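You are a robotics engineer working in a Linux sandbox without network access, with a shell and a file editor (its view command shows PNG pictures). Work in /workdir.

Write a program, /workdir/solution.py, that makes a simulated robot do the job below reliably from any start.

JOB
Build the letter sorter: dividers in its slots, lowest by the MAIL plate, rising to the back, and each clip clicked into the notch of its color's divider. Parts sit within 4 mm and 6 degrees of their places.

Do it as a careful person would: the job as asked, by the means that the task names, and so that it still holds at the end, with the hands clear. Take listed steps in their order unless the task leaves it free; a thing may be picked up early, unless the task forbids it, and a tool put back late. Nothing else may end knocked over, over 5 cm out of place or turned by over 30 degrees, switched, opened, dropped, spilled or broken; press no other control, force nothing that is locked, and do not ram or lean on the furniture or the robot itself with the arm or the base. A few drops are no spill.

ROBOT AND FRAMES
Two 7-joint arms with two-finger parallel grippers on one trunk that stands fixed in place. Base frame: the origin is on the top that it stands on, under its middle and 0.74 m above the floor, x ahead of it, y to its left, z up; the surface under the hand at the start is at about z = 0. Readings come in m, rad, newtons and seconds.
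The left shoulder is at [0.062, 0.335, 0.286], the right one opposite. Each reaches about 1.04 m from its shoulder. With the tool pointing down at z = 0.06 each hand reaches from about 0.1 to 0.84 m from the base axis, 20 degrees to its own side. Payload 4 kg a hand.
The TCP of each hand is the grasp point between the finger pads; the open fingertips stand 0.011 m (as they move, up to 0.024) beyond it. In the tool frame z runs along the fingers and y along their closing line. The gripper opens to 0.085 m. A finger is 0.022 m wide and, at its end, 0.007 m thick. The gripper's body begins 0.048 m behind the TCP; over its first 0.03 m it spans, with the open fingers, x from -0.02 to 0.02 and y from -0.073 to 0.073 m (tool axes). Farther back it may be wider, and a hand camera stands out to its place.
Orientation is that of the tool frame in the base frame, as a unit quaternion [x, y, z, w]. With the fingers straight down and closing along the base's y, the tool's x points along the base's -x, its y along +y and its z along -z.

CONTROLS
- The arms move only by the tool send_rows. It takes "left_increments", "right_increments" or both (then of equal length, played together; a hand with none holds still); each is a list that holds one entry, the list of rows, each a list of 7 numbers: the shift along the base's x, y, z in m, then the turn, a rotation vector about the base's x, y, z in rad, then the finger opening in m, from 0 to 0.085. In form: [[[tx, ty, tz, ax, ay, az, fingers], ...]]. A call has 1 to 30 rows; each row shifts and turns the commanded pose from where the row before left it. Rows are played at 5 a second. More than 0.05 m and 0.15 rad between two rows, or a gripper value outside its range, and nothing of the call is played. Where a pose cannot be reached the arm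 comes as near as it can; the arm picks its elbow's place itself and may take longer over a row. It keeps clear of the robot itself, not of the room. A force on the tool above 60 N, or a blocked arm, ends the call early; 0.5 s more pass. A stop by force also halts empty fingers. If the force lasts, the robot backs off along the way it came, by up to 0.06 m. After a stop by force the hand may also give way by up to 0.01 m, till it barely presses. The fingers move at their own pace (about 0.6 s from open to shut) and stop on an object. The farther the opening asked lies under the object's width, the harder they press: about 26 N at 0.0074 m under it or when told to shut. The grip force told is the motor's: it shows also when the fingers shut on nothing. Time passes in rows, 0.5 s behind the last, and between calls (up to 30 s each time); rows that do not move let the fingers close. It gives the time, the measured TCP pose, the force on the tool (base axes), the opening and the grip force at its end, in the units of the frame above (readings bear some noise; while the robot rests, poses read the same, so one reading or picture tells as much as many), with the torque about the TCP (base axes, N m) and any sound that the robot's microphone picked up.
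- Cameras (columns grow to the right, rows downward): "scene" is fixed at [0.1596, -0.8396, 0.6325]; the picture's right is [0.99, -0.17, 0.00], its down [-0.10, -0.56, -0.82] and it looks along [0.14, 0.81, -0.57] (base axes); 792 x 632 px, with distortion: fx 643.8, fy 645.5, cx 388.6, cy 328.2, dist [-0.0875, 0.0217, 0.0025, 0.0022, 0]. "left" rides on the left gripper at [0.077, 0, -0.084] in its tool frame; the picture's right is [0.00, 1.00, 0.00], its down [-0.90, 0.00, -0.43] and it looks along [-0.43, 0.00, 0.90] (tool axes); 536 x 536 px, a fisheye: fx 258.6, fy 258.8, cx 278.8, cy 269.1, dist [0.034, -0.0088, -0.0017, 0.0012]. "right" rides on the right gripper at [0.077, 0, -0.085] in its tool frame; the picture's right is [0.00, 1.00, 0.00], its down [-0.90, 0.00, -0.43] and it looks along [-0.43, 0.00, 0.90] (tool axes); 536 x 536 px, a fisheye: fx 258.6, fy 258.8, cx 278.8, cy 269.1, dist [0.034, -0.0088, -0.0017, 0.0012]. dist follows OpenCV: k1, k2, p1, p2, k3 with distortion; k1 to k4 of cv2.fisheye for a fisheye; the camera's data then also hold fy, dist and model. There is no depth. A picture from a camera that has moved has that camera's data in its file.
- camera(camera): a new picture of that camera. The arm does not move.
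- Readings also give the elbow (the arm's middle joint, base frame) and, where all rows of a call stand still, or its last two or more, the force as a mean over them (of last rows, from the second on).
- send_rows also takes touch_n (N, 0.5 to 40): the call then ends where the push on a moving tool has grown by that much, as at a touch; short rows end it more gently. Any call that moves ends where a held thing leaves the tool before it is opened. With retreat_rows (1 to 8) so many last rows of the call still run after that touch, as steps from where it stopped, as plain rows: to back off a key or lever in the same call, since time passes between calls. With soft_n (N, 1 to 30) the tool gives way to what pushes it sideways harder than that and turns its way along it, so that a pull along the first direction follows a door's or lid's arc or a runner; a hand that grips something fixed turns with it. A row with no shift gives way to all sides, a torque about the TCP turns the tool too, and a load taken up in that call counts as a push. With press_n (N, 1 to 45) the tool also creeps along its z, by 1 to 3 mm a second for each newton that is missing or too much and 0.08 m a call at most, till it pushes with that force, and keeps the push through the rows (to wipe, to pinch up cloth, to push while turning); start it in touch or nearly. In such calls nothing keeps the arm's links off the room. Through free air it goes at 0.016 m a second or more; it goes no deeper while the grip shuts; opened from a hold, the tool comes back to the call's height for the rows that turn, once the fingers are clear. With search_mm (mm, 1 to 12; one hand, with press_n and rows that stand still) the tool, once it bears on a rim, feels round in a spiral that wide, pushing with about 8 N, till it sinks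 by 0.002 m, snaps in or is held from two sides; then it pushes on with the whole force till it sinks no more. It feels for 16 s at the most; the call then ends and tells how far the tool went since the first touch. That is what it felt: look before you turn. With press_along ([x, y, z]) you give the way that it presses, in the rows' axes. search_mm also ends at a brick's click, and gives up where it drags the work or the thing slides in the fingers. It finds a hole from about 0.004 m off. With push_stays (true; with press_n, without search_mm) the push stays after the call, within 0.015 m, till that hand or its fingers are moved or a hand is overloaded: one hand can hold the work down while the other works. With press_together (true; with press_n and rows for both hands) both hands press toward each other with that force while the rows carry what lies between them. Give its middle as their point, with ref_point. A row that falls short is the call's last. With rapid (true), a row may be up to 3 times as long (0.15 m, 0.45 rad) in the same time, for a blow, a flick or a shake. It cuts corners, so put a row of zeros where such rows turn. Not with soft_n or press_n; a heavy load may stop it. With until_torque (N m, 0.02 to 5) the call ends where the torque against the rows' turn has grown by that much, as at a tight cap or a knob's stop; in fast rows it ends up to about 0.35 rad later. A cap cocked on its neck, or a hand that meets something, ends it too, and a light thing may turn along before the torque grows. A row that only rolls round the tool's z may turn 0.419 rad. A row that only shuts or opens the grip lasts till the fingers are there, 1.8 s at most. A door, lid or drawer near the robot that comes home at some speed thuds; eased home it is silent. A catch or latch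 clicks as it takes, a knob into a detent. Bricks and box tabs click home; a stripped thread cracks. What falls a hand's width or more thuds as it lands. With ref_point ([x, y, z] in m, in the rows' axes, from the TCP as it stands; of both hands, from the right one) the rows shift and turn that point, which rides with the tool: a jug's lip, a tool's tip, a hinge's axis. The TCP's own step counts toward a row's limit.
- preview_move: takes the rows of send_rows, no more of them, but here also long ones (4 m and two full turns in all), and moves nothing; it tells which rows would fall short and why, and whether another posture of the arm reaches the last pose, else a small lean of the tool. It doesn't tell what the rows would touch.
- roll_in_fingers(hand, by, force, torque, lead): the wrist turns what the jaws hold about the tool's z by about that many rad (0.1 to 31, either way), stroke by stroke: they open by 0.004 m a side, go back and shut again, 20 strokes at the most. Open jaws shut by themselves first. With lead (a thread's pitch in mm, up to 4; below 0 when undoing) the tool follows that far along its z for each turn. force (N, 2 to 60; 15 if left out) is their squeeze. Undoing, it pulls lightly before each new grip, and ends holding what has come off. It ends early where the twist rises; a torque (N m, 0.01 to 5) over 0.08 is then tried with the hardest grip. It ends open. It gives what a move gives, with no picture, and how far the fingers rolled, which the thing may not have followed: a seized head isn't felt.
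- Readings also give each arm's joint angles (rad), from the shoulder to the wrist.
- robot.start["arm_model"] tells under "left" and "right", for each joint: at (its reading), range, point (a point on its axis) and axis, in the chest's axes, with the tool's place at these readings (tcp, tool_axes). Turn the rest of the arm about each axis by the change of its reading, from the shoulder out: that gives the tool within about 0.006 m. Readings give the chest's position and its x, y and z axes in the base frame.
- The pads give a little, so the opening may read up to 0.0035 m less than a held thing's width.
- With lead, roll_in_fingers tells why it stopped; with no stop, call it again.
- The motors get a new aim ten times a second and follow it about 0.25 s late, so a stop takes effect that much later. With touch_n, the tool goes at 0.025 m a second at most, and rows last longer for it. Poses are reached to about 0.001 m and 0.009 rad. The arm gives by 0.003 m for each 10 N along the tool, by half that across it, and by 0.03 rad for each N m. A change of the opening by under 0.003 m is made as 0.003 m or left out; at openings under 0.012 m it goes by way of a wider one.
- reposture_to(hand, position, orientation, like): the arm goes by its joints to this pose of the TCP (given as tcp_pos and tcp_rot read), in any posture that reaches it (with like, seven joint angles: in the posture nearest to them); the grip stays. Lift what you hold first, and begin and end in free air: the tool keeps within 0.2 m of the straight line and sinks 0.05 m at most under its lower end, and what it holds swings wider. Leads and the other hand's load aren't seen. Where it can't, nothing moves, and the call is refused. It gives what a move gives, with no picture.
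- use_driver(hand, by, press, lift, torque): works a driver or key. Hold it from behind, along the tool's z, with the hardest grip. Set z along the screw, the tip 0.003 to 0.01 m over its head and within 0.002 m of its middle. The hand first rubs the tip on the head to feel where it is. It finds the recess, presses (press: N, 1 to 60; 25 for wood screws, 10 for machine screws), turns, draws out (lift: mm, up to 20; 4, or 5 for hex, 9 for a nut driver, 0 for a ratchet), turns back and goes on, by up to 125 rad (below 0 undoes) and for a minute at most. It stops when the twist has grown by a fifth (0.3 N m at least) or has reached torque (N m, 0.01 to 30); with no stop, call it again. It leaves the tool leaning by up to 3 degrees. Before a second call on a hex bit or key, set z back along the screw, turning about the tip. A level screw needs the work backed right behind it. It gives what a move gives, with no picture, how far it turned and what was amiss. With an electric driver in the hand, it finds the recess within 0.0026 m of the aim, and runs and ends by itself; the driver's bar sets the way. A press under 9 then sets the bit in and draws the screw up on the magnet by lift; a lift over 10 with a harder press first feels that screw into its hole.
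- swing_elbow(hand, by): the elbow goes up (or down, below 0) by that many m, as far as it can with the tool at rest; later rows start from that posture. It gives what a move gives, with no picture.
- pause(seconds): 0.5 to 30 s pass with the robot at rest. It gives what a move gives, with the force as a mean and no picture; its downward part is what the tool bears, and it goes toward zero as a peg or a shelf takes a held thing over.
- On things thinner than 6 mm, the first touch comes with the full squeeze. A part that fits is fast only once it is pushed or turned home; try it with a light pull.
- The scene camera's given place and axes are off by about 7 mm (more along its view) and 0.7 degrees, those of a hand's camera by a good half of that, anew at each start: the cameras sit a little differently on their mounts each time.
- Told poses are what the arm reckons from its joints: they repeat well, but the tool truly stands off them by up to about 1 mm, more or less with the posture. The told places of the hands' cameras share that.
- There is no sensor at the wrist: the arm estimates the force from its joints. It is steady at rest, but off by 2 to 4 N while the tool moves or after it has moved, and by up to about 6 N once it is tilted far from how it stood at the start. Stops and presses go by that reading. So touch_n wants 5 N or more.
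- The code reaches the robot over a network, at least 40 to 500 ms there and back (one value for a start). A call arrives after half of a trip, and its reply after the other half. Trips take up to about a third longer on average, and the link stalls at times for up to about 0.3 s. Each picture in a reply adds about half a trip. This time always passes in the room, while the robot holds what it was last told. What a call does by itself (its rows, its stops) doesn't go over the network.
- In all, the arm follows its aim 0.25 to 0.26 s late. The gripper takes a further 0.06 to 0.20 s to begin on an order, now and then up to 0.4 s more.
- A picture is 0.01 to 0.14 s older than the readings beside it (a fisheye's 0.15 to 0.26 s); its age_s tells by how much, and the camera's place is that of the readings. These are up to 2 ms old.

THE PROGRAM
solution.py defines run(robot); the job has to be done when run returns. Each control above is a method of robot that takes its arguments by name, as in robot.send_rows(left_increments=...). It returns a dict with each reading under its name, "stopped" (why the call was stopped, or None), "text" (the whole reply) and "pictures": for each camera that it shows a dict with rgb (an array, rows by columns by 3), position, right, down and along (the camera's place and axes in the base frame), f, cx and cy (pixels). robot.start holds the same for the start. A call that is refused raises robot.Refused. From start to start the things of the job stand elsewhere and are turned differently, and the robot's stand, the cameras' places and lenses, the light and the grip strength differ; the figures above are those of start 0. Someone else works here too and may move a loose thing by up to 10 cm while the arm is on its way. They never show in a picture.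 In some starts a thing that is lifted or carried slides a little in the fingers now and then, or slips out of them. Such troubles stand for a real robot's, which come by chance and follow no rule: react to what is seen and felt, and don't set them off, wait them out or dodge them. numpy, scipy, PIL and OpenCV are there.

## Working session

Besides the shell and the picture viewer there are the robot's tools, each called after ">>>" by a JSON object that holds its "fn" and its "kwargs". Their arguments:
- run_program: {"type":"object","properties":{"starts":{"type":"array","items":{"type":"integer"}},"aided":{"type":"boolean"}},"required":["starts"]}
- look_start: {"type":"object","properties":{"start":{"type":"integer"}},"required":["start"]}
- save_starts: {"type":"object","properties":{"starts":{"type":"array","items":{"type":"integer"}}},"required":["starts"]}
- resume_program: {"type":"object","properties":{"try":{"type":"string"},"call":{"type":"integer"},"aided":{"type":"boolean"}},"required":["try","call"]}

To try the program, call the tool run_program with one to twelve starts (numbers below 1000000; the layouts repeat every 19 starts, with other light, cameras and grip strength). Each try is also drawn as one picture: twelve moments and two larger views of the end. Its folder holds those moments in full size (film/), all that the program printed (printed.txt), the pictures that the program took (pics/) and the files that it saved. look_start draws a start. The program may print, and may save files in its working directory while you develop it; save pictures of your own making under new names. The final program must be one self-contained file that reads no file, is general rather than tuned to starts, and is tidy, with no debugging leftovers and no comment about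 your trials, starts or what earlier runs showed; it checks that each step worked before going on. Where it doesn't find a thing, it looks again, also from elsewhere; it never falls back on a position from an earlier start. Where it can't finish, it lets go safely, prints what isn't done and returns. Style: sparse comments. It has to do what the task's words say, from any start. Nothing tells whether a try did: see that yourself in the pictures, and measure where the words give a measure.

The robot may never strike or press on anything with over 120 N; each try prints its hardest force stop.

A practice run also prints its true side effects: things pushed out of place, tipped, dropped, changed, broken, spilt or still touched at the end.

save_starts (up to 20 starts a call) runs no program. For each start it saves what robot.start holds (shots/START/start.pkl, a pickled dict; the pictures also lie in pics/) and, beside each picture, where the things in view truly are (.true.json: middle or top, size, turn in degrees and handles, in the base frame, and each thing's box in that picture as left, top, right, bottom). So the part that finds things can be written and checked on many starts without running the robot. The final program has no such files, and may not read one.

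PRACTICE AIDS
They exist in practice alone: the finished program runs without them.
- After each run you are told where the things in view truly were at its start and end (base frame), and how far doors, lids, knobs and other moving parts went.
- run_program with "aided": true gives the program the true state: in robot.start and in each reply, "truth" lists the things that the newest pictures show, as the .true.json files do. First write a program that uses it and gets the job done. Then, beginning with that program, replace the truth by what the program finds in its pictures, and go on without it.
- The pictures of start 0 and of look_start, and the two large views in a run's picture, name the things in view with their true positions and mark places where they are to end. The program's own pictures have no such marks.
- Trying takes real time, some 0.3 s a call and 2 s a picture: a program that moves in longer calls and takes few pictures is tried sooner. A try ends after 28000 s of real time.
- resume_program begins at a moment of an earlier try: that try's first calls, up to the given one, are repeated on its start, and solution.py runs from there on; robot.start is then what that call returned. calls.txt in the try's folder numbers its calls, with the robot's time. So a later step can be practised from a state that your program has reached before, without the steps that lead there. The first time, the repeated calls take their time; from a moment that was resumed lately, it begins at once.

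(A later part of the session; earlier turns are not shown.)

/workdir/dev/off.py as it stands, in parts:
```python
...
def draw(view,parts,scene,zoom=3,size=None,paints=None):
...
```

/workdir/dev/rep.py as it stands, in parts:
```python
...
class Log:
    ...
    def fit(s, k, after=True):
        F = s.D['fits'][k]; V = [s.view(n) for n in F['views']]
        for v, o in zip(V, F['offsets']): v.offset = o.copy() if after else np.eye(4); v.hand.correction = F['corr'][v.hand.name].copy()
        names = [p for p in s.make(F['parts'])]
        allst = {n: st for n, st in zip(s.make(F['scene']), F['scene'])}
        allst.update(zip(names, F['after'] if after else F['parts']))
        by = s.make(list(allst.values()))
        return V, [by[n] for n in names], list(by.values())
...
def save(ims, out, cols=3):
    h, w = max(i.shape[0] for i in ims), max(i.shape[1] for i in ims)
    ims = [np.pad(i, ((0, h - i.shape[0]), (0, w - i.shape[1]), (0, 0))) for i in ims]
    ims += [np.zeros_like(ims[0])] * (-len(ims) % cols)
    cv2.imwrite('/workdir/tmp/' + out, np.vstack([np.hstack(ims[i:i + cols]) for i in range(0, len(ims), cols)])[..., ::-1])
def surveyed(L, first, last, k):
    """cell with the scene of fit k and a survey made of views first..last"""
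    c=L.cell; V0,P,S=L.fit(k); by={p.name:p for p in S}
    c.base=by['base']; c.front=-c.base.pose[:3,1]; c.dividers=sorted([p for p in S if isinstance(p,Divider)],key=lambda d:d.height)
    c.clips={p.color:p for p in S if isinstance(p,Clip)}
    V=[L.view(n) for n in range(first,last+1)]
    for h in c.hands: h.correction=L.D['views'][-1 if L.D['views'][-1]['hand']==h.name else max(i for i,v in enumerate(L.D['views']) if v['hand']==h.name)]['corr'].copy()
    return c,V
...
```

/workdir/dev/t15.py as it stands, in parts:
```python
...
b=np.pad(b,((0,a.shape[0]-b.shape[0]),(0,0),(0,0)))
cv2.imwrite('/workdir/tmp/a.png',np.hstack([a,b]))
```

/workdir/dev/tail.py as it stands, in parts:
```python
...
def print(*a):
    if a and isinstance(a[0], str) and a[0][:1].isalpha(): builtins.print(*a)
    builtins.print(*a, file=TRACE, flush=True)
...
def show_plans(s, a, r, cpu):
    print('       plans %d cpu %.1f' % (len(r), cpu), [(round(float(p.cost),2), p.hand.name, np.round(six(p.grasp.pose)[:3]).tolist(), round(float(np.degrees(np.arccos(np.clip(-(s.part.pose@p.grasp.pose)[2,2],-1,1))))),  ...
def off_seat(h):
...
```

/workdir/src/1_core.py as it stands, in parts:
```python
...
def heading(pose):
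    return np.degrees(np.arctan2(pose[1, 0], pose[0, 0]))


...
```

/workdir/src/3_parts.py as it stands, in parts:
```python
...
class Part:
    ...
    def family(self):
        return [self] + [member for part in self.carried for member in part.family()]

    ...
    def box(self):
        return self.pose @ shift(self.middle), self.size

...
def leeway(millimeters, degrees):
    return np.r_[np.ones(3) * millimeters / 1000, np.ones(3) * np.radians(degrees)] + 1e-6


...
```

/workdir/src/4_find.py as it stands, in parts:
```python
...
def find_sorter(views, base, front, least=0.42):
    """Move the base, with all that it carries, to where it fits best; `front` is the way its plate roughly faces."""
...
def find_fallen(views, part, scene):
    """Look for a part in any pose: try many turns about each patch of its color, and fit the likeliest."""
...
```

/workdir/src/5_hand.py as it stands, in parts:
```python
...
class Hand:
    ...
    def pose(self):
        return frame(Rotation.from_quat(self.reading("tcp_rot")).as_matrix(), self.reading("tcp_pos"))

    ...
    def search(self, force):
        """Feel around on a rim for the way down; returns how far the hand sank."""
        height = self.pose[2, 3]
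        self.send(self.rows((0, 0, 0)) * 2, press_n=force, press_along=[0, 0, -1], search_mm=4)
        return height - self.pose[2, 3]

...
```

>>> {"fn": "run_program", "kwargs": {"starts": [1,2,3,4,5,7,8,9], "aided": true}}

```text
start 1: the program ran to its end; ended at 452 s after 219 calls; force stops 0; side effects: none; picture: runs/020_start1/film.png
truly, at the start (base frame, m): red striped divider middle [0.19, -0.12, 0.038], turned -79.0 degrees; yellow striped divider middle [0.161, 0.312, 0.046], turned -86.0 degrees; green striped divider middle [0.221, 0.317, 0.054], turned -86.0 degrees; blue striped divider middle [0.249, -0.109, 0.062], turned -79.0 degrees; red label clip middle [0.323, -0.258, 0.007], turned 150.0 degrees; yellow label clip middle [0.187, -0.377, 0.007], turned 96.0 degrees; green label clip middle [0.236, -0.244, 0.007], turned -167.0 degrees; blue label clip middle [0.182, -0.288, 0.007], turned -100.0 degrees; button of the rear black pen middle [0.417, -0.334, 0.121], slid to -0.0 (shut 0.0, open 0.006); teal marker cap middle [0.397, -0.328, 0.117], turned -164.0 degrees; button of the blue pen middle [0.423, -0.374, 0.121], slid to -0.0 (shut 0.0, open 0.006); button of the side black pen middle [0.397, -0.397, 0.12], slid to -0.0 (shut 0.0, open 0.006); green highlighter cap middle [0.361, -0.345, 0.107], turned -163.0 degrees; button of the front black pen middle [0.352, -0.379, 0.127], slid to -0.0 (shut 0.0, open 0.006); black pen middle [0.397, -0.364, 0.06], turned 144.0 degrees; blue pen middle [0.387, -0.372, 0.061], turned 152.0 degrees
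truly, at the end (base frame, m): red striped divider middle [0.17, 0.09, 0.042], turned -90.0 degrees; yellow striped divider middle [0.198, 0.09, 0.05], turned 90.0 degrees; green striped divider middle [0.226, 0.09, 0.058], turned -90.0 degrees; blue striped divider middle [0.337, 0.09, 0.006], turned -90.0 degrees; red label clip middle [0.323, -0.258, 0.007], turned 150.0 degrees; yellow label clip middle [0.187, -0.377, 0.007], turned 96.0 degrees; green label clip middle [0.236, -0.244, 0.007], turned -167.0 degrees; blue label clip middle [0.182, -0.288, 0.007], turned -100.0 degrees; near louvred closet door middle [0.545, 0.729, 0.281], turned to -0.0 degrees (shut 0.0, open 75.0); rose quartz stone middle [0.349, 0.507, 0.063], turned -85.0 degrees; button of the side black pen middle [0.397, -0.397, 0.12], slid to -0.0 (shut 0.0, open 0.006); button of the front black pen middle [0.352, -0.379, 0.127], slid to -0.0 (shut 0.0, open 0.006); labelled envelope middle [0.467, 0.527, 0.001], turned -99.0 degrees; button of the blue pen middle [0.423, -0.374, 0.121], slid to -0.0 (shut 0.0, open 0.006); black pen middle [0.575, 0.53, 0.029], turned -66.0 degrees; dried starfish middle [0.284, 0.594, 0.043], turned -42.0 degrees
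truly, parts that move: button of the rear black pen slides from 0 (shut) to 6 (open) mm: -0 at the start, -0 to -0 on the way, -0 at the end; button of the blue pen slides from 0 (shut) to 6 (open) mm: -0 at the start, -0 to -0 on the way, -0 at the end; button of the side black pen slides from 0 (shut) to 6 (open) mm: -0 at the start, -0 to -0 on the way, -0 at the end; button of the front black pen slides from 0 (shut) to 6 (open) mm: -0 at the start, -0 to -0 on the way, -0 at the end; near louvred closet door turns from 0 (shut) to 75 (open) degrees: -0 at the start, -0 to -0 on the way, -0 at the end; top pages of the notebook turns from 0 (shut) to 178 (open) degrees: -0 at the start, -0 to -0 on the way, -0 at the end
cpu 43.927318421

start 2: the program ran to its end; ended at 411 s after 187 calls; force stops 0; side effects: ls divider yellow is still touched; picture: runs/020_start2/film.png
truly, at the start (base frame, m): red striped divider middle [0.181, -0.005, 0.038], turned -106.0 degrees; yellow striped divider middle [0.157, 0.392, 0.046], turned -86.0 degrees; green striped divider middle [0.217, 0.396, 0.054], turned -86.0 degrees; blue striped divider middle [0.239, -0.022, 0.062], turned -106.0 degrees; red label clip middle [0.277, -0.174, 0.007], turned 69.0 degrees; yellow label clip middle [0.163, -0.338, 0.007], turned 173.0 degrees; green label clip middle [0.281, -0.295, 0.007], turned 115.0 degrees; blue label clip middle [0.221, -0.141, 0.007], turned 10.0 degrees; button of the rear black pen middle [0.417, -0.234, 0.121], slid to -0.0 (shut 0.0, open 0.006); teal marker cap middle [0.397, -0.228, 0.117], turned -164.0 degrees; button of the blue pen middle [0.423, -0.274, 0.121], slid to -0.0 (shut 0.0, open 0.006); green highlighter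 cap middle [0.361, -0.245, 0.107], turned -163.0 degrees; button of the front black pen middle [0.352, -0.279, 0.127], slid to -0.0 (shut 0.0, open 0.006); button of the side black pen middle [0.397, -0.297, 0.12], slid to -0.0 (shut 0.0, open 0.006); folded receipt middle [0.548, 0.261, 0.022], turned 0.0 degrees; folded reminder middle [0.558, 0.26, 0.025], turned -1.0 degrees
truly, at the end (base frame, m): red striped divider middle [0.171, 0.19, 0.042], turned -90.0 degrees; yellow striped divider middle [0.132, 0.234, 0.024], turned 85.0 degrees; green striped divider middle [0.217, 0.397, 0.054], turned -86.0 degrees; blue striped divider middle [0.24, -0.023, 0.062], turned -106.0 degrees; red label clip middle [0.277, -0.174, 0.007], turned 69.0 degrees; yellow label clip middle [0.163, -0.338, 0.007], turned 173.0 degrees; green label clip middle [0.281, -0.295, 0.007], turned 115.0 degrees; blue label clip middle [0.221, -0.141, 0.007], turned 10.0 degrees; rose quartz stone middle [0.348, 0.607, 0.063], turned -85.0 degrees; note sheet middle [0.33, 0.437, 0.0], its own corners [[0.281, 0.513, 0.0], [0.241, 0.421, 0.0], [0.378, 0.361, 0.0], [0.419, 0.453, 0.0]], 100% lying open; near louvred closet door middle [0.545, 0.829, 0.281], turned to -0.0 degrees (shut 0.0, open 75.0); paper shredder middle [0.185, -0.9, 0.173], turned -90.0 degrees; shredder switch middle [0.11, -0.883, 0.352], slid to 0.0 (shut 0.0, open 0.036); phone bill envelope middle [0.559, 0.296, 0.017], turned -3.0 degrees; labelled envelope middle [0.467, 0.627, 0.001], turned -99.0 degrees; rent notice envelope middle [0.557, 0.284, 0.015], turned 0.0 degrees
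truly, parts that move: button of the rear black pen slides from 0 (shut) to 6 (open) mm: -0 at the start, -0 to -0 on the way, -0 at the end; button of the blue pen slides from 0 (shut) to 6 (open) mm: -0 at the start, -0 to -0 on the way, -0 at the end; button of the front black pen slides from 0 (shut) to 6 (open) mm: -0 at the start, -0 to -0 on the way, -0 at the end; button of the side black pen slides from 0 (shut) to 6 (open) mm: -0 at the start, -0 to -0 on the way, -0 at the end; near louvred closet door turns from 0 (shut) to 75 (open) degrees: -0 at the start, -0 to -0 on the way, -0 at the end; shredder switch slides from 0 (shut) to 36 (open) mm: 0 at the start, 0 to 0 on the way, 0 at the end
cpu 36.205682754

start 3: the program ran to its end; ended at 401 s after 187 calls; force stops 0; side effects: none; picture: runs/020_start3/film.png
truly, at the start (base frame, m): red striped divider middle [0.281, -0.176, 0.038], turned -88.0 degrees; yellow striped divider middle [0.208, 0.255, 0.046], turned -85.0 degrees; green striped divider middle [0.268, 0.26, 0.054], turned -85.0 degrees; blue striped divider middle [0.34, -0.173, 0.062], turned -88.0 degrees; red label clip middle [0.33, -0.308, 0.007], turned -108.0 degrees; yellow label clip middle [0.279, -0.375, 0.007], turned -121.0 degrees; green label clip middle [0.207, -0.411, 0.007], turned 53.0 degrees; blue label clip middle [0.207, -0.286, 0.013], turned -63.0 degrees; button of the rear black pen middle [0.467, -0.384, 0.121], slid to -0.0 (shut 0.0, open 0.006); button of the front black pen middle [0.402, -0.429, 0.127], slid to -0.0 (shut 0.0, open 0.006); teal marker cap middle [0.447, -0.378, 0.117], turned -164.0 degrees; button of the blue pen middle [0.473, -0.424, 0.121],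 slid to -0.0 (shut 0.0, open 0.006); button of the side black pen middle [0.447, -0.447, 0.12], slid to -0.0 (shut 0.0, open 0.006); green highlighter cap middle [0.411, -0.395, 0.107], turned -163.0 degrees; black pen middle [0.419, -0.404, 0.063], turned 170.0 degrees; black pen middle [0.447, -0.414, 0.06], turned 144.0 degrees
truly, at the end (base frame, m): red striped divider middle [0.22, 0.04, 0.042], turned -90.0 degrees; yellow striped divider middle [0.248, 0.04, 0.05], turned -90.0 degrees; green striped divider middle [0.349, 0.043, 0.02], turned -90.0 degrees; blue striped divider middle [0.34, -0.173, 0.062], turned -88.0 degrees; red label clip middle [0.33, -0.308, 0.007], turned -108.0 degrees; yellow label clip middle [0.279, -0.375, 0.007], turned -121.0 degrees; green label clip middle [0.207, -0.411, 0.007], turned 53.0 degrees; blue label clip middle [0.207, -0.286, 0.013], turned -63.0 degrees; near louvred closet door middle [0.595, 0.679, 0.281], turned to -0.0 degrees (shut 0.0, open 75.0); rose quartz stone middle [0.399, 0.457, 0.063], turned -85.0 degrees; button of the front black pen middle [0.402, -0.429, 0.127], slid to -0.0 (shut 0.0, open 0.006); button of the side black pen middle [0.447, -0.447, 0.12], slid to -0.0 (shut 0.0, open 0.006); dried starfish middle [0.334, 0.544, 0.043], turned -42.0 degrees; navy box lid middle [0.326, 0.516, 0.019], turned -92.0 degrees; button of the blue pen middle [0.473, -0.424, 0.121], slid to -0.0 (shut 0.0, open 0.006); green highlighter cap middle [0.411, -0.395, 0.107], turned -163.0 degrees
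truly, parts that move: button of the rear black pen slides from 0 (shut) to 6 (open) mm: -0 at the start, -0 to -0 on the way, -0 at the end; button of the front black pen slides from 0 (shut) to 6 (open) mm: -0 at the start, -0 to -0 on the way, -0 at the end; button of the blue pen slides from 0 (shut) to 6 (open) mm: -0 at the start, -0 to -0 on the way, -0 at the end; button of the side black pen slides from 0 (shut) to 6 (open) mm: -0 at the start, -0 to -0 on the way, -0 at the end; near louvred closet door turns from 0 (shut) to 75 (open) degrees: -0 at the start, -0 to -0 on the way, -0 at the end
cpu 41.502041562

start 4: the program ran to its end; ended at 442 s after 199 calls; force stops 0; side effects: none; picture: runs/020_start4/film.png
truly, at the start (base frame, m): red striped divider middle [0.248, -0.053, 0.038], turned -55.0 degrees; yellow striped divider middle [0.211, 0.434, 0.046], turned -94.0 degrees; green striped divider middle [0.271, 0.43, 0.054], turned -94.0 degrees; blue striped divider middle [0.297, -0.018, 0.062], turned -55.0 degrees; red label clip middle [0.312, -0.175, 0.007], turned 168.0 degrees; yellow label clip middle [0.221, -0.286, 0.007], turned -97.0 degrees; green label clip middle [0.333, -0.232, 0.007], turned 91.0 degrees; blue label clip middle [0.247, -0.217, 0.007], turned 160.0 degrees; teal marker cap middle [0.447, -0.228, 0.117], turned -164.0 degrees; button of the rear black pen middle [0.467, -0.234, 0.121], slid to -0.0 (shut 0.0, open 0.006); green highlighter cap middle [0.411, -0.245, 0.107], turned -163.0 degrees; button of the blue pen middle [0.473, -0.274, 0.121], slid to -0.0 (shut 0.0, open 0.006); button of the front black pen middle [0.402, -0.279, 0.127], slid to -0.0 (shut 0.0, open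 0.006); button of the side black pen middle [0.447, -0.297, 0.12], slid to -0.0 (shut 0.0, open 0.006); black pen middle [0.419, -0.254, 0.063], turned 170.0 degrees; black pen middle [0.447, -0.264, 0.06], turned 144.0 degrees
truly, at the end (base frame, m): red striped divider middle [0.22, 0.19, 0.042], turned 90.0 degrees; yellow striped divider middle [0.248, 0.19, 0.05], turned 90.0 degrees; green striped divider middle [0.397, 0.19, 0.007], turned -90.0 degrees; blue striped divider middle [0.368, 0.179, 0.02], turned -101.0 degrees; red label clip middle [0.312, -0.175, 0.007], turned 168.0 degrees; yellow label clip middle [0.221, -0.286, 0.007], turned -97.0 degrees; green label clip middle [0.333, -0.232, 0.007], turned 91.0 degrees; blue label clip middle [0.247, -0.217, 0.007], turned 160.0 degrees; rose quartz stone middle [0.398, 0.607, 0.063], turned -85.0 degrees; shredder switch middle [0.16, -0.883, 0.352], slid to 0.0 (shut 0.0, open 0.036); note sheet middle [0.38, 0.437, 0.0], its own corners [[0.331, 0.513, 0.0], [0.291, 0.421, 0.0], [0.428, 0.361, 0.0], [0.469, 0.453, 0.0]], 100% lying open; paper shredder middle [0.235, -0.9, 0.173], turned -90.0 degrees; divider holder middle [0.241, 0.432, 0.01], turned -94.0 degrees; navy box lid middle [0.326, 0.666, 0.019], turned -92.0 degrees; near louvred closet door middle [0.595, 0.829, 0.281], turned to -0.0 degrees (shut 0.0, open 75.0); labelled envelope middle [0.517, 0.627, 0.001], turned -99.0 degrees
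truly, parts that move: button of the rear black pen slides from 0 (shut) to 6 (open) mm: -0 at the start, -0 to -0 on the way, -0 at the end; button of the blue pen slides from 0 (shut) to 6 (open) mm: -0 at the start, -0 to -0 on the way, -0 at the end; button of the front black pen slides from 0 (shut) to 6 (open) mm: -0 at the start, -0 to -0 on the way, -0 at the end; button of the side black pen slides from 0 (shut) to 6 (open) mm: -0 at the start, -0 to -0 on the way, -0 at the end; near louvred closet door turns from 0 (shut) to 75 (open) degrees: -0 at the start, -0 to -0 on the way, -0 at the end; shredder switch slides from 0 (shut) to 36 (open) mm: 0 at the start, 0 to 0 on the way, 0 at the end
cpu 37.576515764

start 5: the program ran to its end; ended at 457 s after 181 calls; force stops 0; side effects: none; picture: runs/020_start5/film.png
truly, at the start (base frame, m): red striped divider middle [0.217, -0.17, 0.038], turned -90.0 degrees; yellow striped divider middle [0.206, 0.261, 0.046], turned -86.0 degrees; green striped divider middle [0.266, 0.266, 0.054], turned -86.0 degrees; blue striped divider middle [0.277, -0.17, 0.062], turned -90.0 degrees; red label clip middle [0.339, -0.232, 0.007], turned -162.0 degrees; yellow label clip middle [0.263, -0.408, 0.007], turned 98.0 degrees; green label clip middle [0.355, -0.372, 0.007], turned -152.0 degrees; blue label clip middle [0.315, -0.303, 0.007], turned -140.0 degrees; button of the blue pen middle [0.473, -0.424, 0.121], slid to -0.0 (shut 0.0, open 0.006); button of the side black pen middle [0.447, -0.447, 0.12], slid to -0.0 (shut 0.0, open 0.006); button of the front black pen middle [0.402, -0.429, 0.127], slid to -0.0 (shut 0.0, open 0.006); button of the rear black pen middle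 [0.467, -0.384, 0.121], slid to -0.0 (shut 0.0, open 0.006); teal marker cap middle [0.447, -0.378, 0.117], turned -164.0 degrees; green highlighter cap middle [0.411, -0.395, 0.107], turned -163.0 degrees; blue pen middle [0.437, -0.422, 0.061], turned 152.0 degrees; black pen middle [0.447, -0.414, 0.06], turned 144.0 degrees
truly, at the end (base frame, m): red striped divider middle [0.22, 0.04, 0.042], turned -90.0 degrees; yellow striped divider middle [0.248, 0.04, 0.05], turned -90.0 degrees; green striped divider middle [0.347, 0.04, 0.02], turned -87.0 degrees; blue striped divider middle [0.277, -0.17, 0.062], turned -90.0 degrees; red label clip middle [0.339, -0.232, 0.007], turned -162.0 degrees; yellow label clip middle [0.263, -0.408, 0.007], turned 98.0 degrees; green label clip middle [0.355, -0.372, 0.007], turned -152.0 degrees; blue label clip middle [0.315, -0.303, 0.007], turned -140.0 degrees; near louvred closet door middle [0.595, 0.679, 0.281], turned to -0.0 degrees (shut 0.0, open 75.0); rose quartz stone middle [0.399, 0.457, 0.063], turned -85.0 degrees; button of the front black pen middle [0.402, -0.429, 0.127], slid to -0.0 (shut 0.0, open 0.006); button of the side black pen middle [0.447, -0.447, 0.12], slid to -0.0 (shut 0.0, open 0.006); dried starfish middle [0.334, 0.544, 0.043], turned -42.0 degrees; navy box lid middle [0.326, 0.516, 0.019], turned -92.0 degrees; button of the blue pen middle [0.473, -0.424, 0.121], slid to -0.0 (shut 0.0, open 0.006); green highlighter cap middle [0.411, -0.395, 0.107], turned -163.0 degrees
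truly, parts that move: button of the blue pen slides from 0 (shut) to 6 (open) mm: -0 at the start, -0 to -0 on the way, -0 at the end; button of the side black pen slides from 0 (shut) to 6 (open) mm: -0 at the start, -0 to -0 on the way, -0 at the end; button of the front black pen slides from 0 (shut) to 6 (open) mm: -0 at the start, -0 to -0 on the way, -0 at the end; button of the rear black pen slides from 0 (shut) to 6 (open) mm: -0 at the start, -0 to -0 on the way, -0 at the end; near louvred closet door turns from 0 (shut) to 75 (open) degrees: -0 at the start, -0 to -0 on the way, -0 at the end
cpu 38.907959465

start 7: the program ran to its end; ended at 320 s after 135 calls; force stops 0; side effects: none; picture: runs/020_start7/film.png
truly, at the start (base frame, m): red striped divider middle [0.163, -0.037, 0.038], turned -90.0 degrees; yellow striped divider middle [0.163, 0.393, 0.046], turned -92.0 degrees; green striped divider middle [0.222, 0.391, 0.054], turned -92.0 degrees; blue striped divider middle [0.223, -0.037, 0.062], turned -90.0 degrees; red label clip middle [0.28, -0.073, 0.007], turned 16.0 degrees; yellow label clip middle [0.176, -0.203, 0.007], turned 178.0 degrees; green label clip middle [0.28, -0.141, 0.007], turned 89.0 degrees; blue label clip middle [0.206, -0.156, 0.007], turned -176.0 degrees; teal marker cap middle [0.397, -0.228, 0.117], turned -164.0 degrees; button of the rear black pen middle [0.417, -0.234, 0.121], slid to -0.0 (shut 0.0, open 0.006); green highlighter cap middle [0.361, -0.245, 0.107], turned -163.0 degrees; button of the front black pen middle [0.352, -0.279, 0.127], slid to -0.0 (shut 0.0, open 0.006); button of the blue pen middle [0.423, -0.274, 0.121], slid to -0.0 (shut 0.0, open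 0.006); bank notice envelope middle [0.491, -0.008, 0.02], turned 179.0 degrees; black pen middle [0.369, -0.254, 0.063], turned 170.0 degrees; button of the side black pen middle [0.397, -0.297, 0.12], slid to -0.0 (shut 0.0, open 0.006)
truly, at the end (base frame, m): red striped divider middle [0.18, 0.189, 0.057], turned -90.0 degrees; yellow striped divider middle [0.163, 0.393, 0.046], turned -92.0 degrees; green striped divider middle [0.222, 0.391, 0.054], turned -92.0 degrees; blue striped divider middle [0.336, -0.057, 0.02], turned 179.0 degrees; yellow label clip middle [0.176, -0.203, 0.007], turned 178.0 degrees; green label clip middle [0.28, -0.141, 0.007], turned 89.0 degrees; blue label clip middle [0.206, -0.156, 0.007], turned -176.0 degrees; rose quartz stone middle [0.348, 0.607, 0.063], turned -85.0 degrees; note sheet middle [0.33, 0.437, 0.0], its own corners [[0.281, 0.513, 0.0], [0.241, 0.421, 0.0], [0.378, 0.361, 0.0], [0.419, 0.453, 0.0]], 100% lying open; near louvred closet door middle [0.545, 0.829, 0.281], turned to -0.0 degrees (shut 0.0, open 75.0); paper shredder middle [0.185, -0.9, 0.173], turned -90.0 degrees; shredder switch middle [0.11, -0.883, 0.352], slid to 0.0 (shut 0.0, open 0.036); phone bill envelope middle [0.559, 0.296, 0.017], turned -3.0 degrees; labelled envelope middle [0.467, 0.627, 0.001], turned -99.0 degrees; rent notice envelope middle [0.557, 0.284, 0.015], turned 0.0 degrees; folded receipt middle [0.548, 0.261, 0.022], turned 0.0 degrees
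truly, parts that move: button of the rear black pen slides from 0 (shut) to 6 (open) mm: -0 at the start, -0 to -0 on the way, -0 at the end; button of the front black pen slides from 0 (shut) to 6 (open) mm: -0 at the start, -0 to -0 on the way, -0 at the end; button of the blue pen slides from 0 (shut) to 6 (open) mm: -0 at the start, -0 to -0 on the way, -0 at the end; button of the side black pen slides from 0 (shut) to 6 (open) mm: -0 at the start, -0 to -0 on the way, -0 at the end; near louvred closet door turns from 0 (shut) to 75 (open) degrees: -0 at the start, -0 to -0 on the way, -0 at the end; shredder switch slides from 0 (shut) to 36 (open) mm: 0 at the start, 0 to 0 on the way, 0 at the end
cpu 35.026385958

start 8: the program ran to its end; ended at 382 s after 174 calls; force stops 0; side effects: none; picture: runs/020_start8/film.png
truly, at the start (base frame, m): red striped divider middle [0.198, -0.172, 0.038], turned -72.0 degrees; yellow striped divider middle [0.162, 0.262, 0.046], turned -87.0 degrees; green striped divider middle [0.222, 0.266, 0.054], turned -87.0 degrees; blue striped divider middle [0.255, -0.154, 0.062], turned -72.0 degrees; red label clip middle [0.275, -0.352, 0.007], turned -162.0 degrees; yellow label clip middle [0.209, -0.486, 0.007], turned 175.0 degrees; green label clip middle [0.26, -0.43, 0.007], turned 63.0 degrees; blue label clip middle [0.175, -0.294, 0.007], turned -92.0 degrees; button of the side black pen middle [0.397, -0.447, 0.12], slid to -0.0 (shut 0.0, open 0.006); button of the blue pen middle [0.423, -0.424, 0.121], slid to -0.0 (shut 0.0, open 0.006); button of the front black pen middle [0.352, -0.429, 0.127], slid to -0.0 (shut 0.0, open 0.006); button of the rear black pen middle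 [0.417, -0.384, 0.121], slid to -0.0 (shut 0.0, open 0.006); teal marker cap middle [0.397, -0.378, 0.117], turned -164.0 degrees; green highlighter cap middle [0.361, -0.395, 0.107], turned -163.0 degrees; blue pen middle [0.387, -0.422, 0.061], turned 152.0 degrees; black pen middle [0.377, -0.416, 0.06], turned 151.0 degrees
truly, at the end (base frame, m): red striped divider middle [0.117, -0.003, 0.002], turned -91.0 degrees; yellow striped divider middle [0.089, 0.025, 0.006], turned 92.0 degrees; green striped divider middle [0.222, 0.265, 0.054], turned -87.0 degrees; blue striped divider middle [0.191, 0.028, 0.026], turned -91.0 degrees; red label clip middle [0.275, -0.352, 0.007], turned -162.0 degrees; yellow label clip middle [0.209, -0.486, 0.007], turned 175.0 degrees; green label clip middle [0.26, -0.43, 0.007], turned 63.0 degrees; blue label clip middle [0.175, -0.294, 0.007], turned -92.0 degrees; near louvred closet door middle [0.545, 0.679, 0.281], turned to -0.0 degrees (shut 0.0, open 75.0); rose quartz stone middle [0.349, 0.457, 0.063], turned -85.0 degrees; button of the side black pen middle [0.397, -0.447, 0.12], slid to -0.0 (shut 0.0, open 0.006); button of the front black pen middle [0.352, -0.429, 0.127], slid to -0.0 (shut 0.0, open 0.006); button of the blue pen middle [0.423, -0.424, 0.121], slid to -0.0 (shut 0.0, open 0.006); dried starfish middle [0.284, 0.544, 0.043], turned -42.0 degrees; labelled envelope middle [0.467, 0.477, 0.001], turned -99.0 degrees; navy box lid middle [0.276, 0.516, 0.019], turned -92.0 degrees
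truly, parts that move: button of the side black pen slides from 0 (shut) to 6 (open) mm: -0 at the start, -0 to -0 on the way, -0 at the end; button of the blue pen slides from 0 (shut) to 6 (open) mm: -0 at the start, -0 to -0 on the way, -0 at the end; button of the front black pen slides from 0 (shut) to 6 (open) mm: -0 at the start, -0 to -0 on the way, -0 at the end; button of the rear black pen slides from 0 (shut) to 6 (open) mm: -0 at the start, -0 to -0 on the way, -0 at the end; near louvred closet door turns from 0 (shut) to 75 (open) degrees: -0 at the start, -0 to -0 on the way, -0 at the end; top pages of the notebook turns from 0 (shut) to 178 (open) degrees: -0 at the start, -0 to -0 on the way, -0 at the end
cpu 38.588253184

start 9: the program ran to its end; ended at 365 s after 170 calls; force stops 0; side effects: none; picture: runs/020_start9/film.png
truly, at the start (base frame, m): red striped divider middle [0.264, -0.111, 0.038], turned -85.0 degrees; yellow striped divider middle [0.215, 0.305, 0.046], turned -90.0 degrees; green striped divider middle [0.275, 0.305, 0.054], turned -90.0 degrees; blue striped divider middle [0.324, -0.105, 0.062], turned -85.0 degrees; red label clip middle [0.351, -0.299, 0.007], turned 33.0 degrees; yellow label clip middle [0.287, -0.262, 0.013], turned -107.0 degrees; green label clip middle [0.251, -0.326, 0.007], turned -11.0 degrees; blue label clip middle [0.226, -0.27, 0.013], turned -100.0 degrees; button of the rear black pen middle [0.467, -0.334, 0.121], slid to -0.0 (shut 0.0, open 0.006); teal marker cap middle [0.447, -0.328, 0.117], turned -164.0 degrees; button of the blue pen middle [0.473, -0.374, 0.121], slid to -0.0 (shut 0.0, open 0.006); button of the front black pen middle [0.402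, -0.379, 0.127], slid to -0.0 (shut 0.0, open 0.006); green highlighter cap middle [0.411, -0.345, 0.107], turned -163.0 degrees; button of the side black pen middle [0.447, -0.397, 0.12], slid to -0.0 (shut 0.0, open 0.006); black pen middle [0.419, -0.354, 0.063], turned 170.0 degrees; black pen middle [0.447, -0.364, 0.06], turned 144.0 degrees
truly, at the end (base frame, m): red striped divider middle [0.22, 0.09, 0.042], turned -90.0 degrees; yellow striped divider middle [0.262, 0.09, 0.065], turned -90.0 degrees; green striped divider middle [0.275, 0.305, 0.054], turned -90.0 degrees; blue striped divider middle [0.375, -0.287, 0.014], turned 36.0 degrees; yellow label clip middle [0.272, -0.25, 0.007], turned -144.0 degrees; green label clip middle [0.251, -0.326, 0.007], turned -11.0 degrees; blue label clip middle [0.226, -0.27, 0.013], turned -100.0 degrees; rose quartz stone middle [0.399, 0.507, 0.063], turned -85.0 degrees; near louvred closet door middle [0.595, 0.729, 0.281], turned to -0.0 degrees (shut 0.0, open 75.0); dried starfish middle [0.334, 0.594, 0.043], turned -42.0 degrees; button of the side black pen middle [0.447, -0.397, 0.12], slid to -0.0 (shut 0.0, open 0.006); navy box lid middle [0.326, 0.566, 0.019], turned -92.0 degrees; button of the front black pen middle [0.403, -0.381, 0.126], slid to -0.0 (shut 0.0, open 0.006); button of the blue pen middle [0.473, -0.374, 0.121], slid to -0.0 (shut 0.0, open 0.006); note sheet middle [0.38, 0.337, 0.0], its own corners [[0.331, 0.413, 0.0], [0.291, 0.321, 0.0], [0.428, 0.261, 0.0], [0.469, 0.352, 0.0]], 100% lying open; labelled envelope middle [0.517, 0.527, 0.001], turned -99.0 degrees
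truly, parts that move: button of the rear black pen slides from 0 (shut) to 6 (open) mm: -0 at the start, -0 to -0 on the way, -0 at the end; button of the blue pen slides from 0 (shut) to 6 (open) mm: -0 at the start, -0 to -0 on the way, -0 at the end; button of the front black pen slides from 0 (shut) to 6 (open) mm: -0 at the start, -0 to -0 on the way, -0 at the end; button of the side black pen slides from 0 (shut) to 6 (open) mm: -0 at the start, -0 to -0 on the way, -0 at the end; near louvred closet door turns from 0 (shut) to 75 (open) degrees: -0 at the start, -0 to -0 on the way, -0 at the end
cpu 36.747974266
```

```bash
cd /workdir && for s in 1 2 3 4 5 7 8 9; do echo "== $s"; grep -E "DROP|SLIP|^  [a-z]|While" runs/020_start$s/trace.txt | cut -c1-110; done; ls runs/020_start1/film | head -20; python - <<'E'
import cv2,glob,numpy as np
ims=[]
for s in (1,2,3,4,5,7,8,9):
    f=sorted(glob.glob(f'/workdir/runs/020_start{s}/film/*'))[-1]
    im=cv2.imread(f); print(f,im.shape); h,w=im.shape[:2]
    im=cv2.resize(im[int(h*.35):int(h*.85),int(w*.2):int(w*.85)],(640,380)); cv2.putText(im,str(s),(5,25),0,0.9,(0,0,255),2); ims.append(im)
cv2.imwrite('/workdir/tmp/a.png',np.vstack([np.hstack(ims[i:i+2]) for i in range(0,8,2)]))
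E
```

```text
== 1
       DROP blue divider descent [268.  90. 198.]
       SLIP at 382.7 blue divider tcp [272.  90. 170.] from [ 249. -109.  114.] None []
  the blue divider slipped out of the fingers
  last survey 38 46
== 2
       DROP yellow divider transit [188. 373. 257.]
       SLIP at 265.9 yellow divider tcp [220. 384. 255.] from [155. 436.  79.] None ['heard: thud']
  the yellow divider slipped out of the fingers
       DROP green divider lift [218. 396. 164.]
       SLIP at 299.9 green divider tcp [219. 387. 181.] from [218. 387.  96.] None []
  the green divider slipped out of the fingers
       DROP blue divider lift [240. -21. 237.]
       SLIP at 337.2 blue divider tcp [240. -21. 256.] from [241. -22. 114.] None ['heard: thud']
  the blue divider slipped out of the fingers
  last survey 29 37
== 3
       DROP green divider descent [290.  40. 186.]
       SLIP at 329.2 green divider tcp [295.  40. 157.] from [268. 260.  98.] None []
  the green divider slipped out of the fingers
  no hand can reach the blue divider
  last survey 32 40
== 4
       DROP green divider transit [276. 310. 286.]
       SLIP at 334.6 green divider tcp [282. 289. 288.] from [272. 440.  97.] None ['heard: thud']
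  the green divider slipped out of the fingers
       DROP blue divider transit [309. 174. 270.]
       SLIP at 366.8 blue divider tcp [302. 198. 263.] from [297. -19. 114.] None []
  the blue divider slipped out of the fingers
  last survey 33 41
== 5
       DROP green divider descent [286.  39. 197.]
       SLIP at 373.1 green divider tcp [292.  40. 170.] from [266. 265.  97.] None []
  the green divider slipped out of the fingers
  no hand can reach the blue divider
  last survey 32 40
== 7
       DROP red divider descent [180. 191. 173.]
       SLIP at 205.1 red divider tcp [184. 191. 152.] from [165. -33.  75.] None []
  the red divider slipped out of the fingers
  no hand can reach the yellow divider
  no hand can reach the green divider
       DROP blue divider transit [246.  43. 278.]
       SLIP at 246.1 blue divider tcp [246.  67. 271.] from [224. -36. 115.] None ['heard: thud']
  the blue divider slipped out of the fingers
  last survey 22 30
== 8
       DROP red divider transit [179.  -1. 226.]
       SLIP at 196.9 red divider tcp [174.  22. 225.] from [ 198. -172.   74.] None ['heard: thud']
  the red divider slipped out of the fingers
       DROP yellow divider transit [174. 224. 243.]
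       SLIP at 237.2 yellow divider tcp [174. 200. 253.] from [162. 258.  82.] None ['heard: thud']
  the yellow divider slipped out of the fingers
       DROP green divider lift [223. 265. 199.]
       SLIP at 275.9 green divider tcp [222. 265. 219.] from [222. 266.  99.] None ['heard: thud']
  the green divider slipped out of the fingers
       DROP blue divider transit [258.  21. 270.]
       SLIP at 313.6 blue divider tcp [253.  43. 263.] from [ 255. -154.  114.] None ['heard: thud']
  the blue divider slipped out of the fingers
  last survey 25 33
== 9
       DROP yellow divider descent [261.  89. 170.]
       SLIP at 258.6 yellow divider tcp [266.  84. 141.] from [216. 300.  81.] None []
  the yellow divider slipped out of the fingers
  no hand can reach the green divider
       DROP blue divider transit [365. -28. 277.]
       SLIP at 296.1 blue divider tcp [374. -84. 276.] from [ 330. -185.  109.] None ['heard: thud']
  the blue divider slipped out of the fingers
  last survey 28 36
00_0s.png
01_21s.png
02_52s.png
03_76s.png
04_94s.png
05_125s.png
06_174s.png
07_219s.png
08_267s.png
09_321s.png
10_402s.png
11_452s.png
/workdir/runs/020_start1/film/11_452s.png (400, 640, 3)
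/workdir/runs/020_start2/film/11_411s.png (400, 640, 3)
/workdir/runs/020_start3/film/11_401s.png (400, 640, 3)
/workdir/runs/020_start4/film/11_442s.png (400, 640, 3)
/workdir/runs/020_start5/film/11_457s.png (400, 640, 3)
/workdir/runs/020_start7/film/11_320s.png (400, 640, 3)
/workdir/runs/020_start8/film/11_382s.png (400, 640, 3)
/workdir/runs/020_start9/film/11_365s.png (400, 640, 3)
```

View /workdir/tmp/a.png

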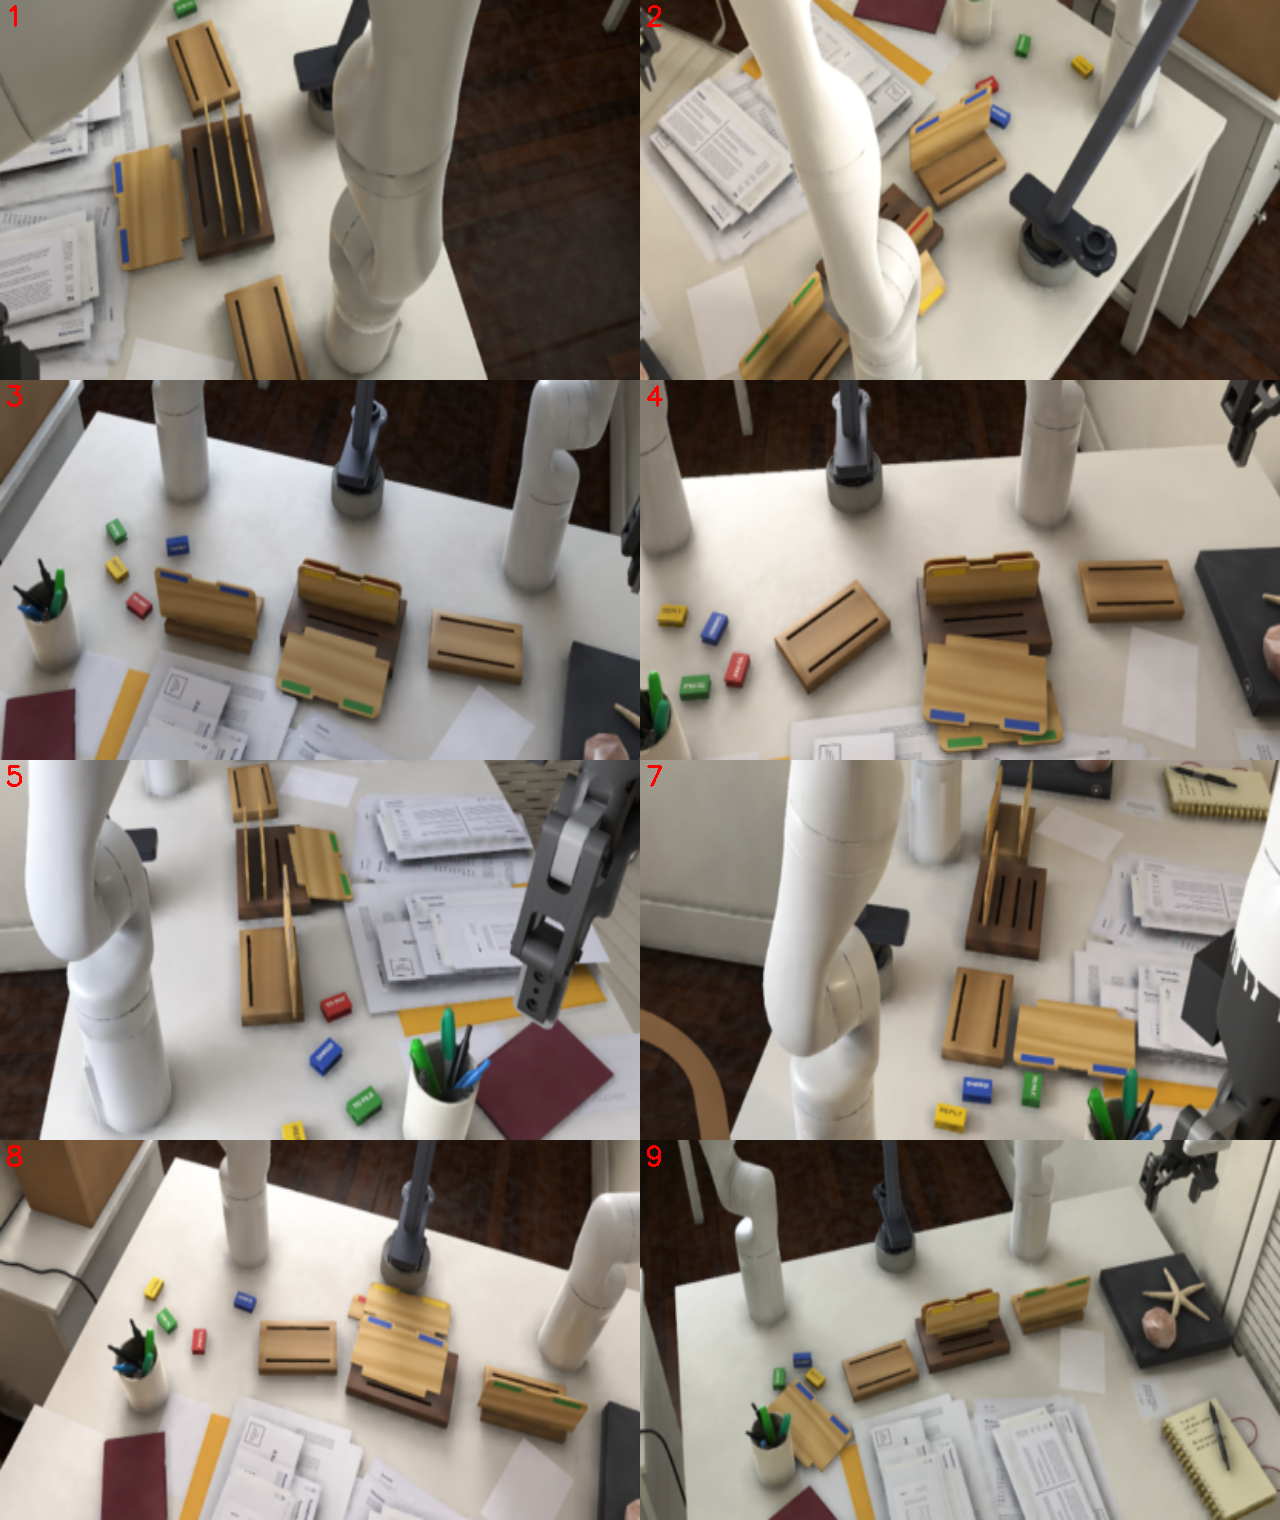

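```bash
cd /workdir/dev && cat > t18.py <<'E'
exec(open('rep.py').read())
import time,re
CASES={1:['blue'],2:['yellow'],3:['green'],4:['blue','green'],5:['green'],7:['red','blue'],8:['blue','yellow','red'],9:['yellow','blue']}
def case(s):
    L=Log(f'020_start{s}'); a,b=map(int,re.search(r'last survey (\d+) (\d+)',open(L.dir+'/trace.txt').read()).groups())
    c,V=surveyed(L,a,b,len(L.D['fits'])-1)
    return L,c,V
if __name__=='__main__':
  ims=[]
  for s in map(int,sys.argv[1:] or CASES):
    L,c,V=case(s)
    try: find_sorter(V,c.base,c.front)
    except Trouble as t: print(s,t)
    print(s,'base',np.round(c.base.pose[:3,3]*1000),'%.1f'%heading(c.base.pose))
    scene=c.base.family()
    for color in CASES[s]:
        d=next(d for d in c.dividers if d.color==color); t=time.process_time()
        r=find_fallen(V,d,scene)
        sh=fit(V,[d],scene,{d:leeway(1,1)},3)[0]
        print('  ',color,r is not None,'%.2f'%sh,np.round(d.box()[0][:3,3]*1000),d.pose[2,:3],'cpu %.1f'%(time.process_time()-t))
        v=min(V,key=lambda v:np.linalg.norm(v.eye-d.box()[0][:3,3]))
        im=np.ascontiguousarray(draw(v,[d],scene,2,400)); cv2.putText(im,f'{s} {color} {sh:.2f}',(5,20),0,0.6,(255,0,0),2); ims.append(im)
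        scene=scene+[d]
  save(ims,'a.png',4)
E
python t18.py
```

```text
1 base [213.  90.   0.] -90.0
   blue True 0.88 [338.  89.   8.] [ 0.04 -1.    0.01] cpu 6.2
2 base [212. 191.  -1.] -90.0
   yellow True 0.75 [132. 235.  25.] [-0.01 -0.83 -0.56] cpu 4.5
3 base [262.  40.   0.] -90.1
   green True 0.86 [350.  43.  21.] [-0.   -0.97 -0.25] cpu 7.2
4 base [262. 189.   1.] -89.9
   blue True 0.66 [368. 178.  21.] [-0.02  0.99 -0.14] cpu 11.2
   green True 0.84 [397. 190.   8.] [ 0.03 -1.    0.01] cpu 7.6
5 base [261.  39.  -0.] -90.1
   green True 0.90 [347.  38.  22.] [-0.02 -0.97 -0.25] cpu 6.9
7 base [212. 191.   2.] -90.2
   red True 0.79 [180. 192.  59.] [-0.01 -0.    1.  ] cpu 2.3
   blue True 0.78 [336. -57.  21.] [ 0.05  1.   -0.01] cpu 4.7
8 the base is not to be seen
8 base [212.  40.   1.] -89.9
   blue True 0.76 [192.  28.  29.] [ 0.   -1.   -0.03] cpu 4.1
   yellow True 0.80 [89. 25.  9.] [ 0.   -1.   -0.08] cpu 4.3
   red False 0.16 [ 254. -205.   76.] [0.52 0.31 0.8 ] cpu 10.8
9 base [262.  90.  -0.] -90.1
   yellow True 0.90 [262.  90.  64.] [-0.  0.  1.] cpu 4.3
   blue True 0.88 [ 375. -287.   14.] [0.12 0.99 0.02] cpu 5.1
```

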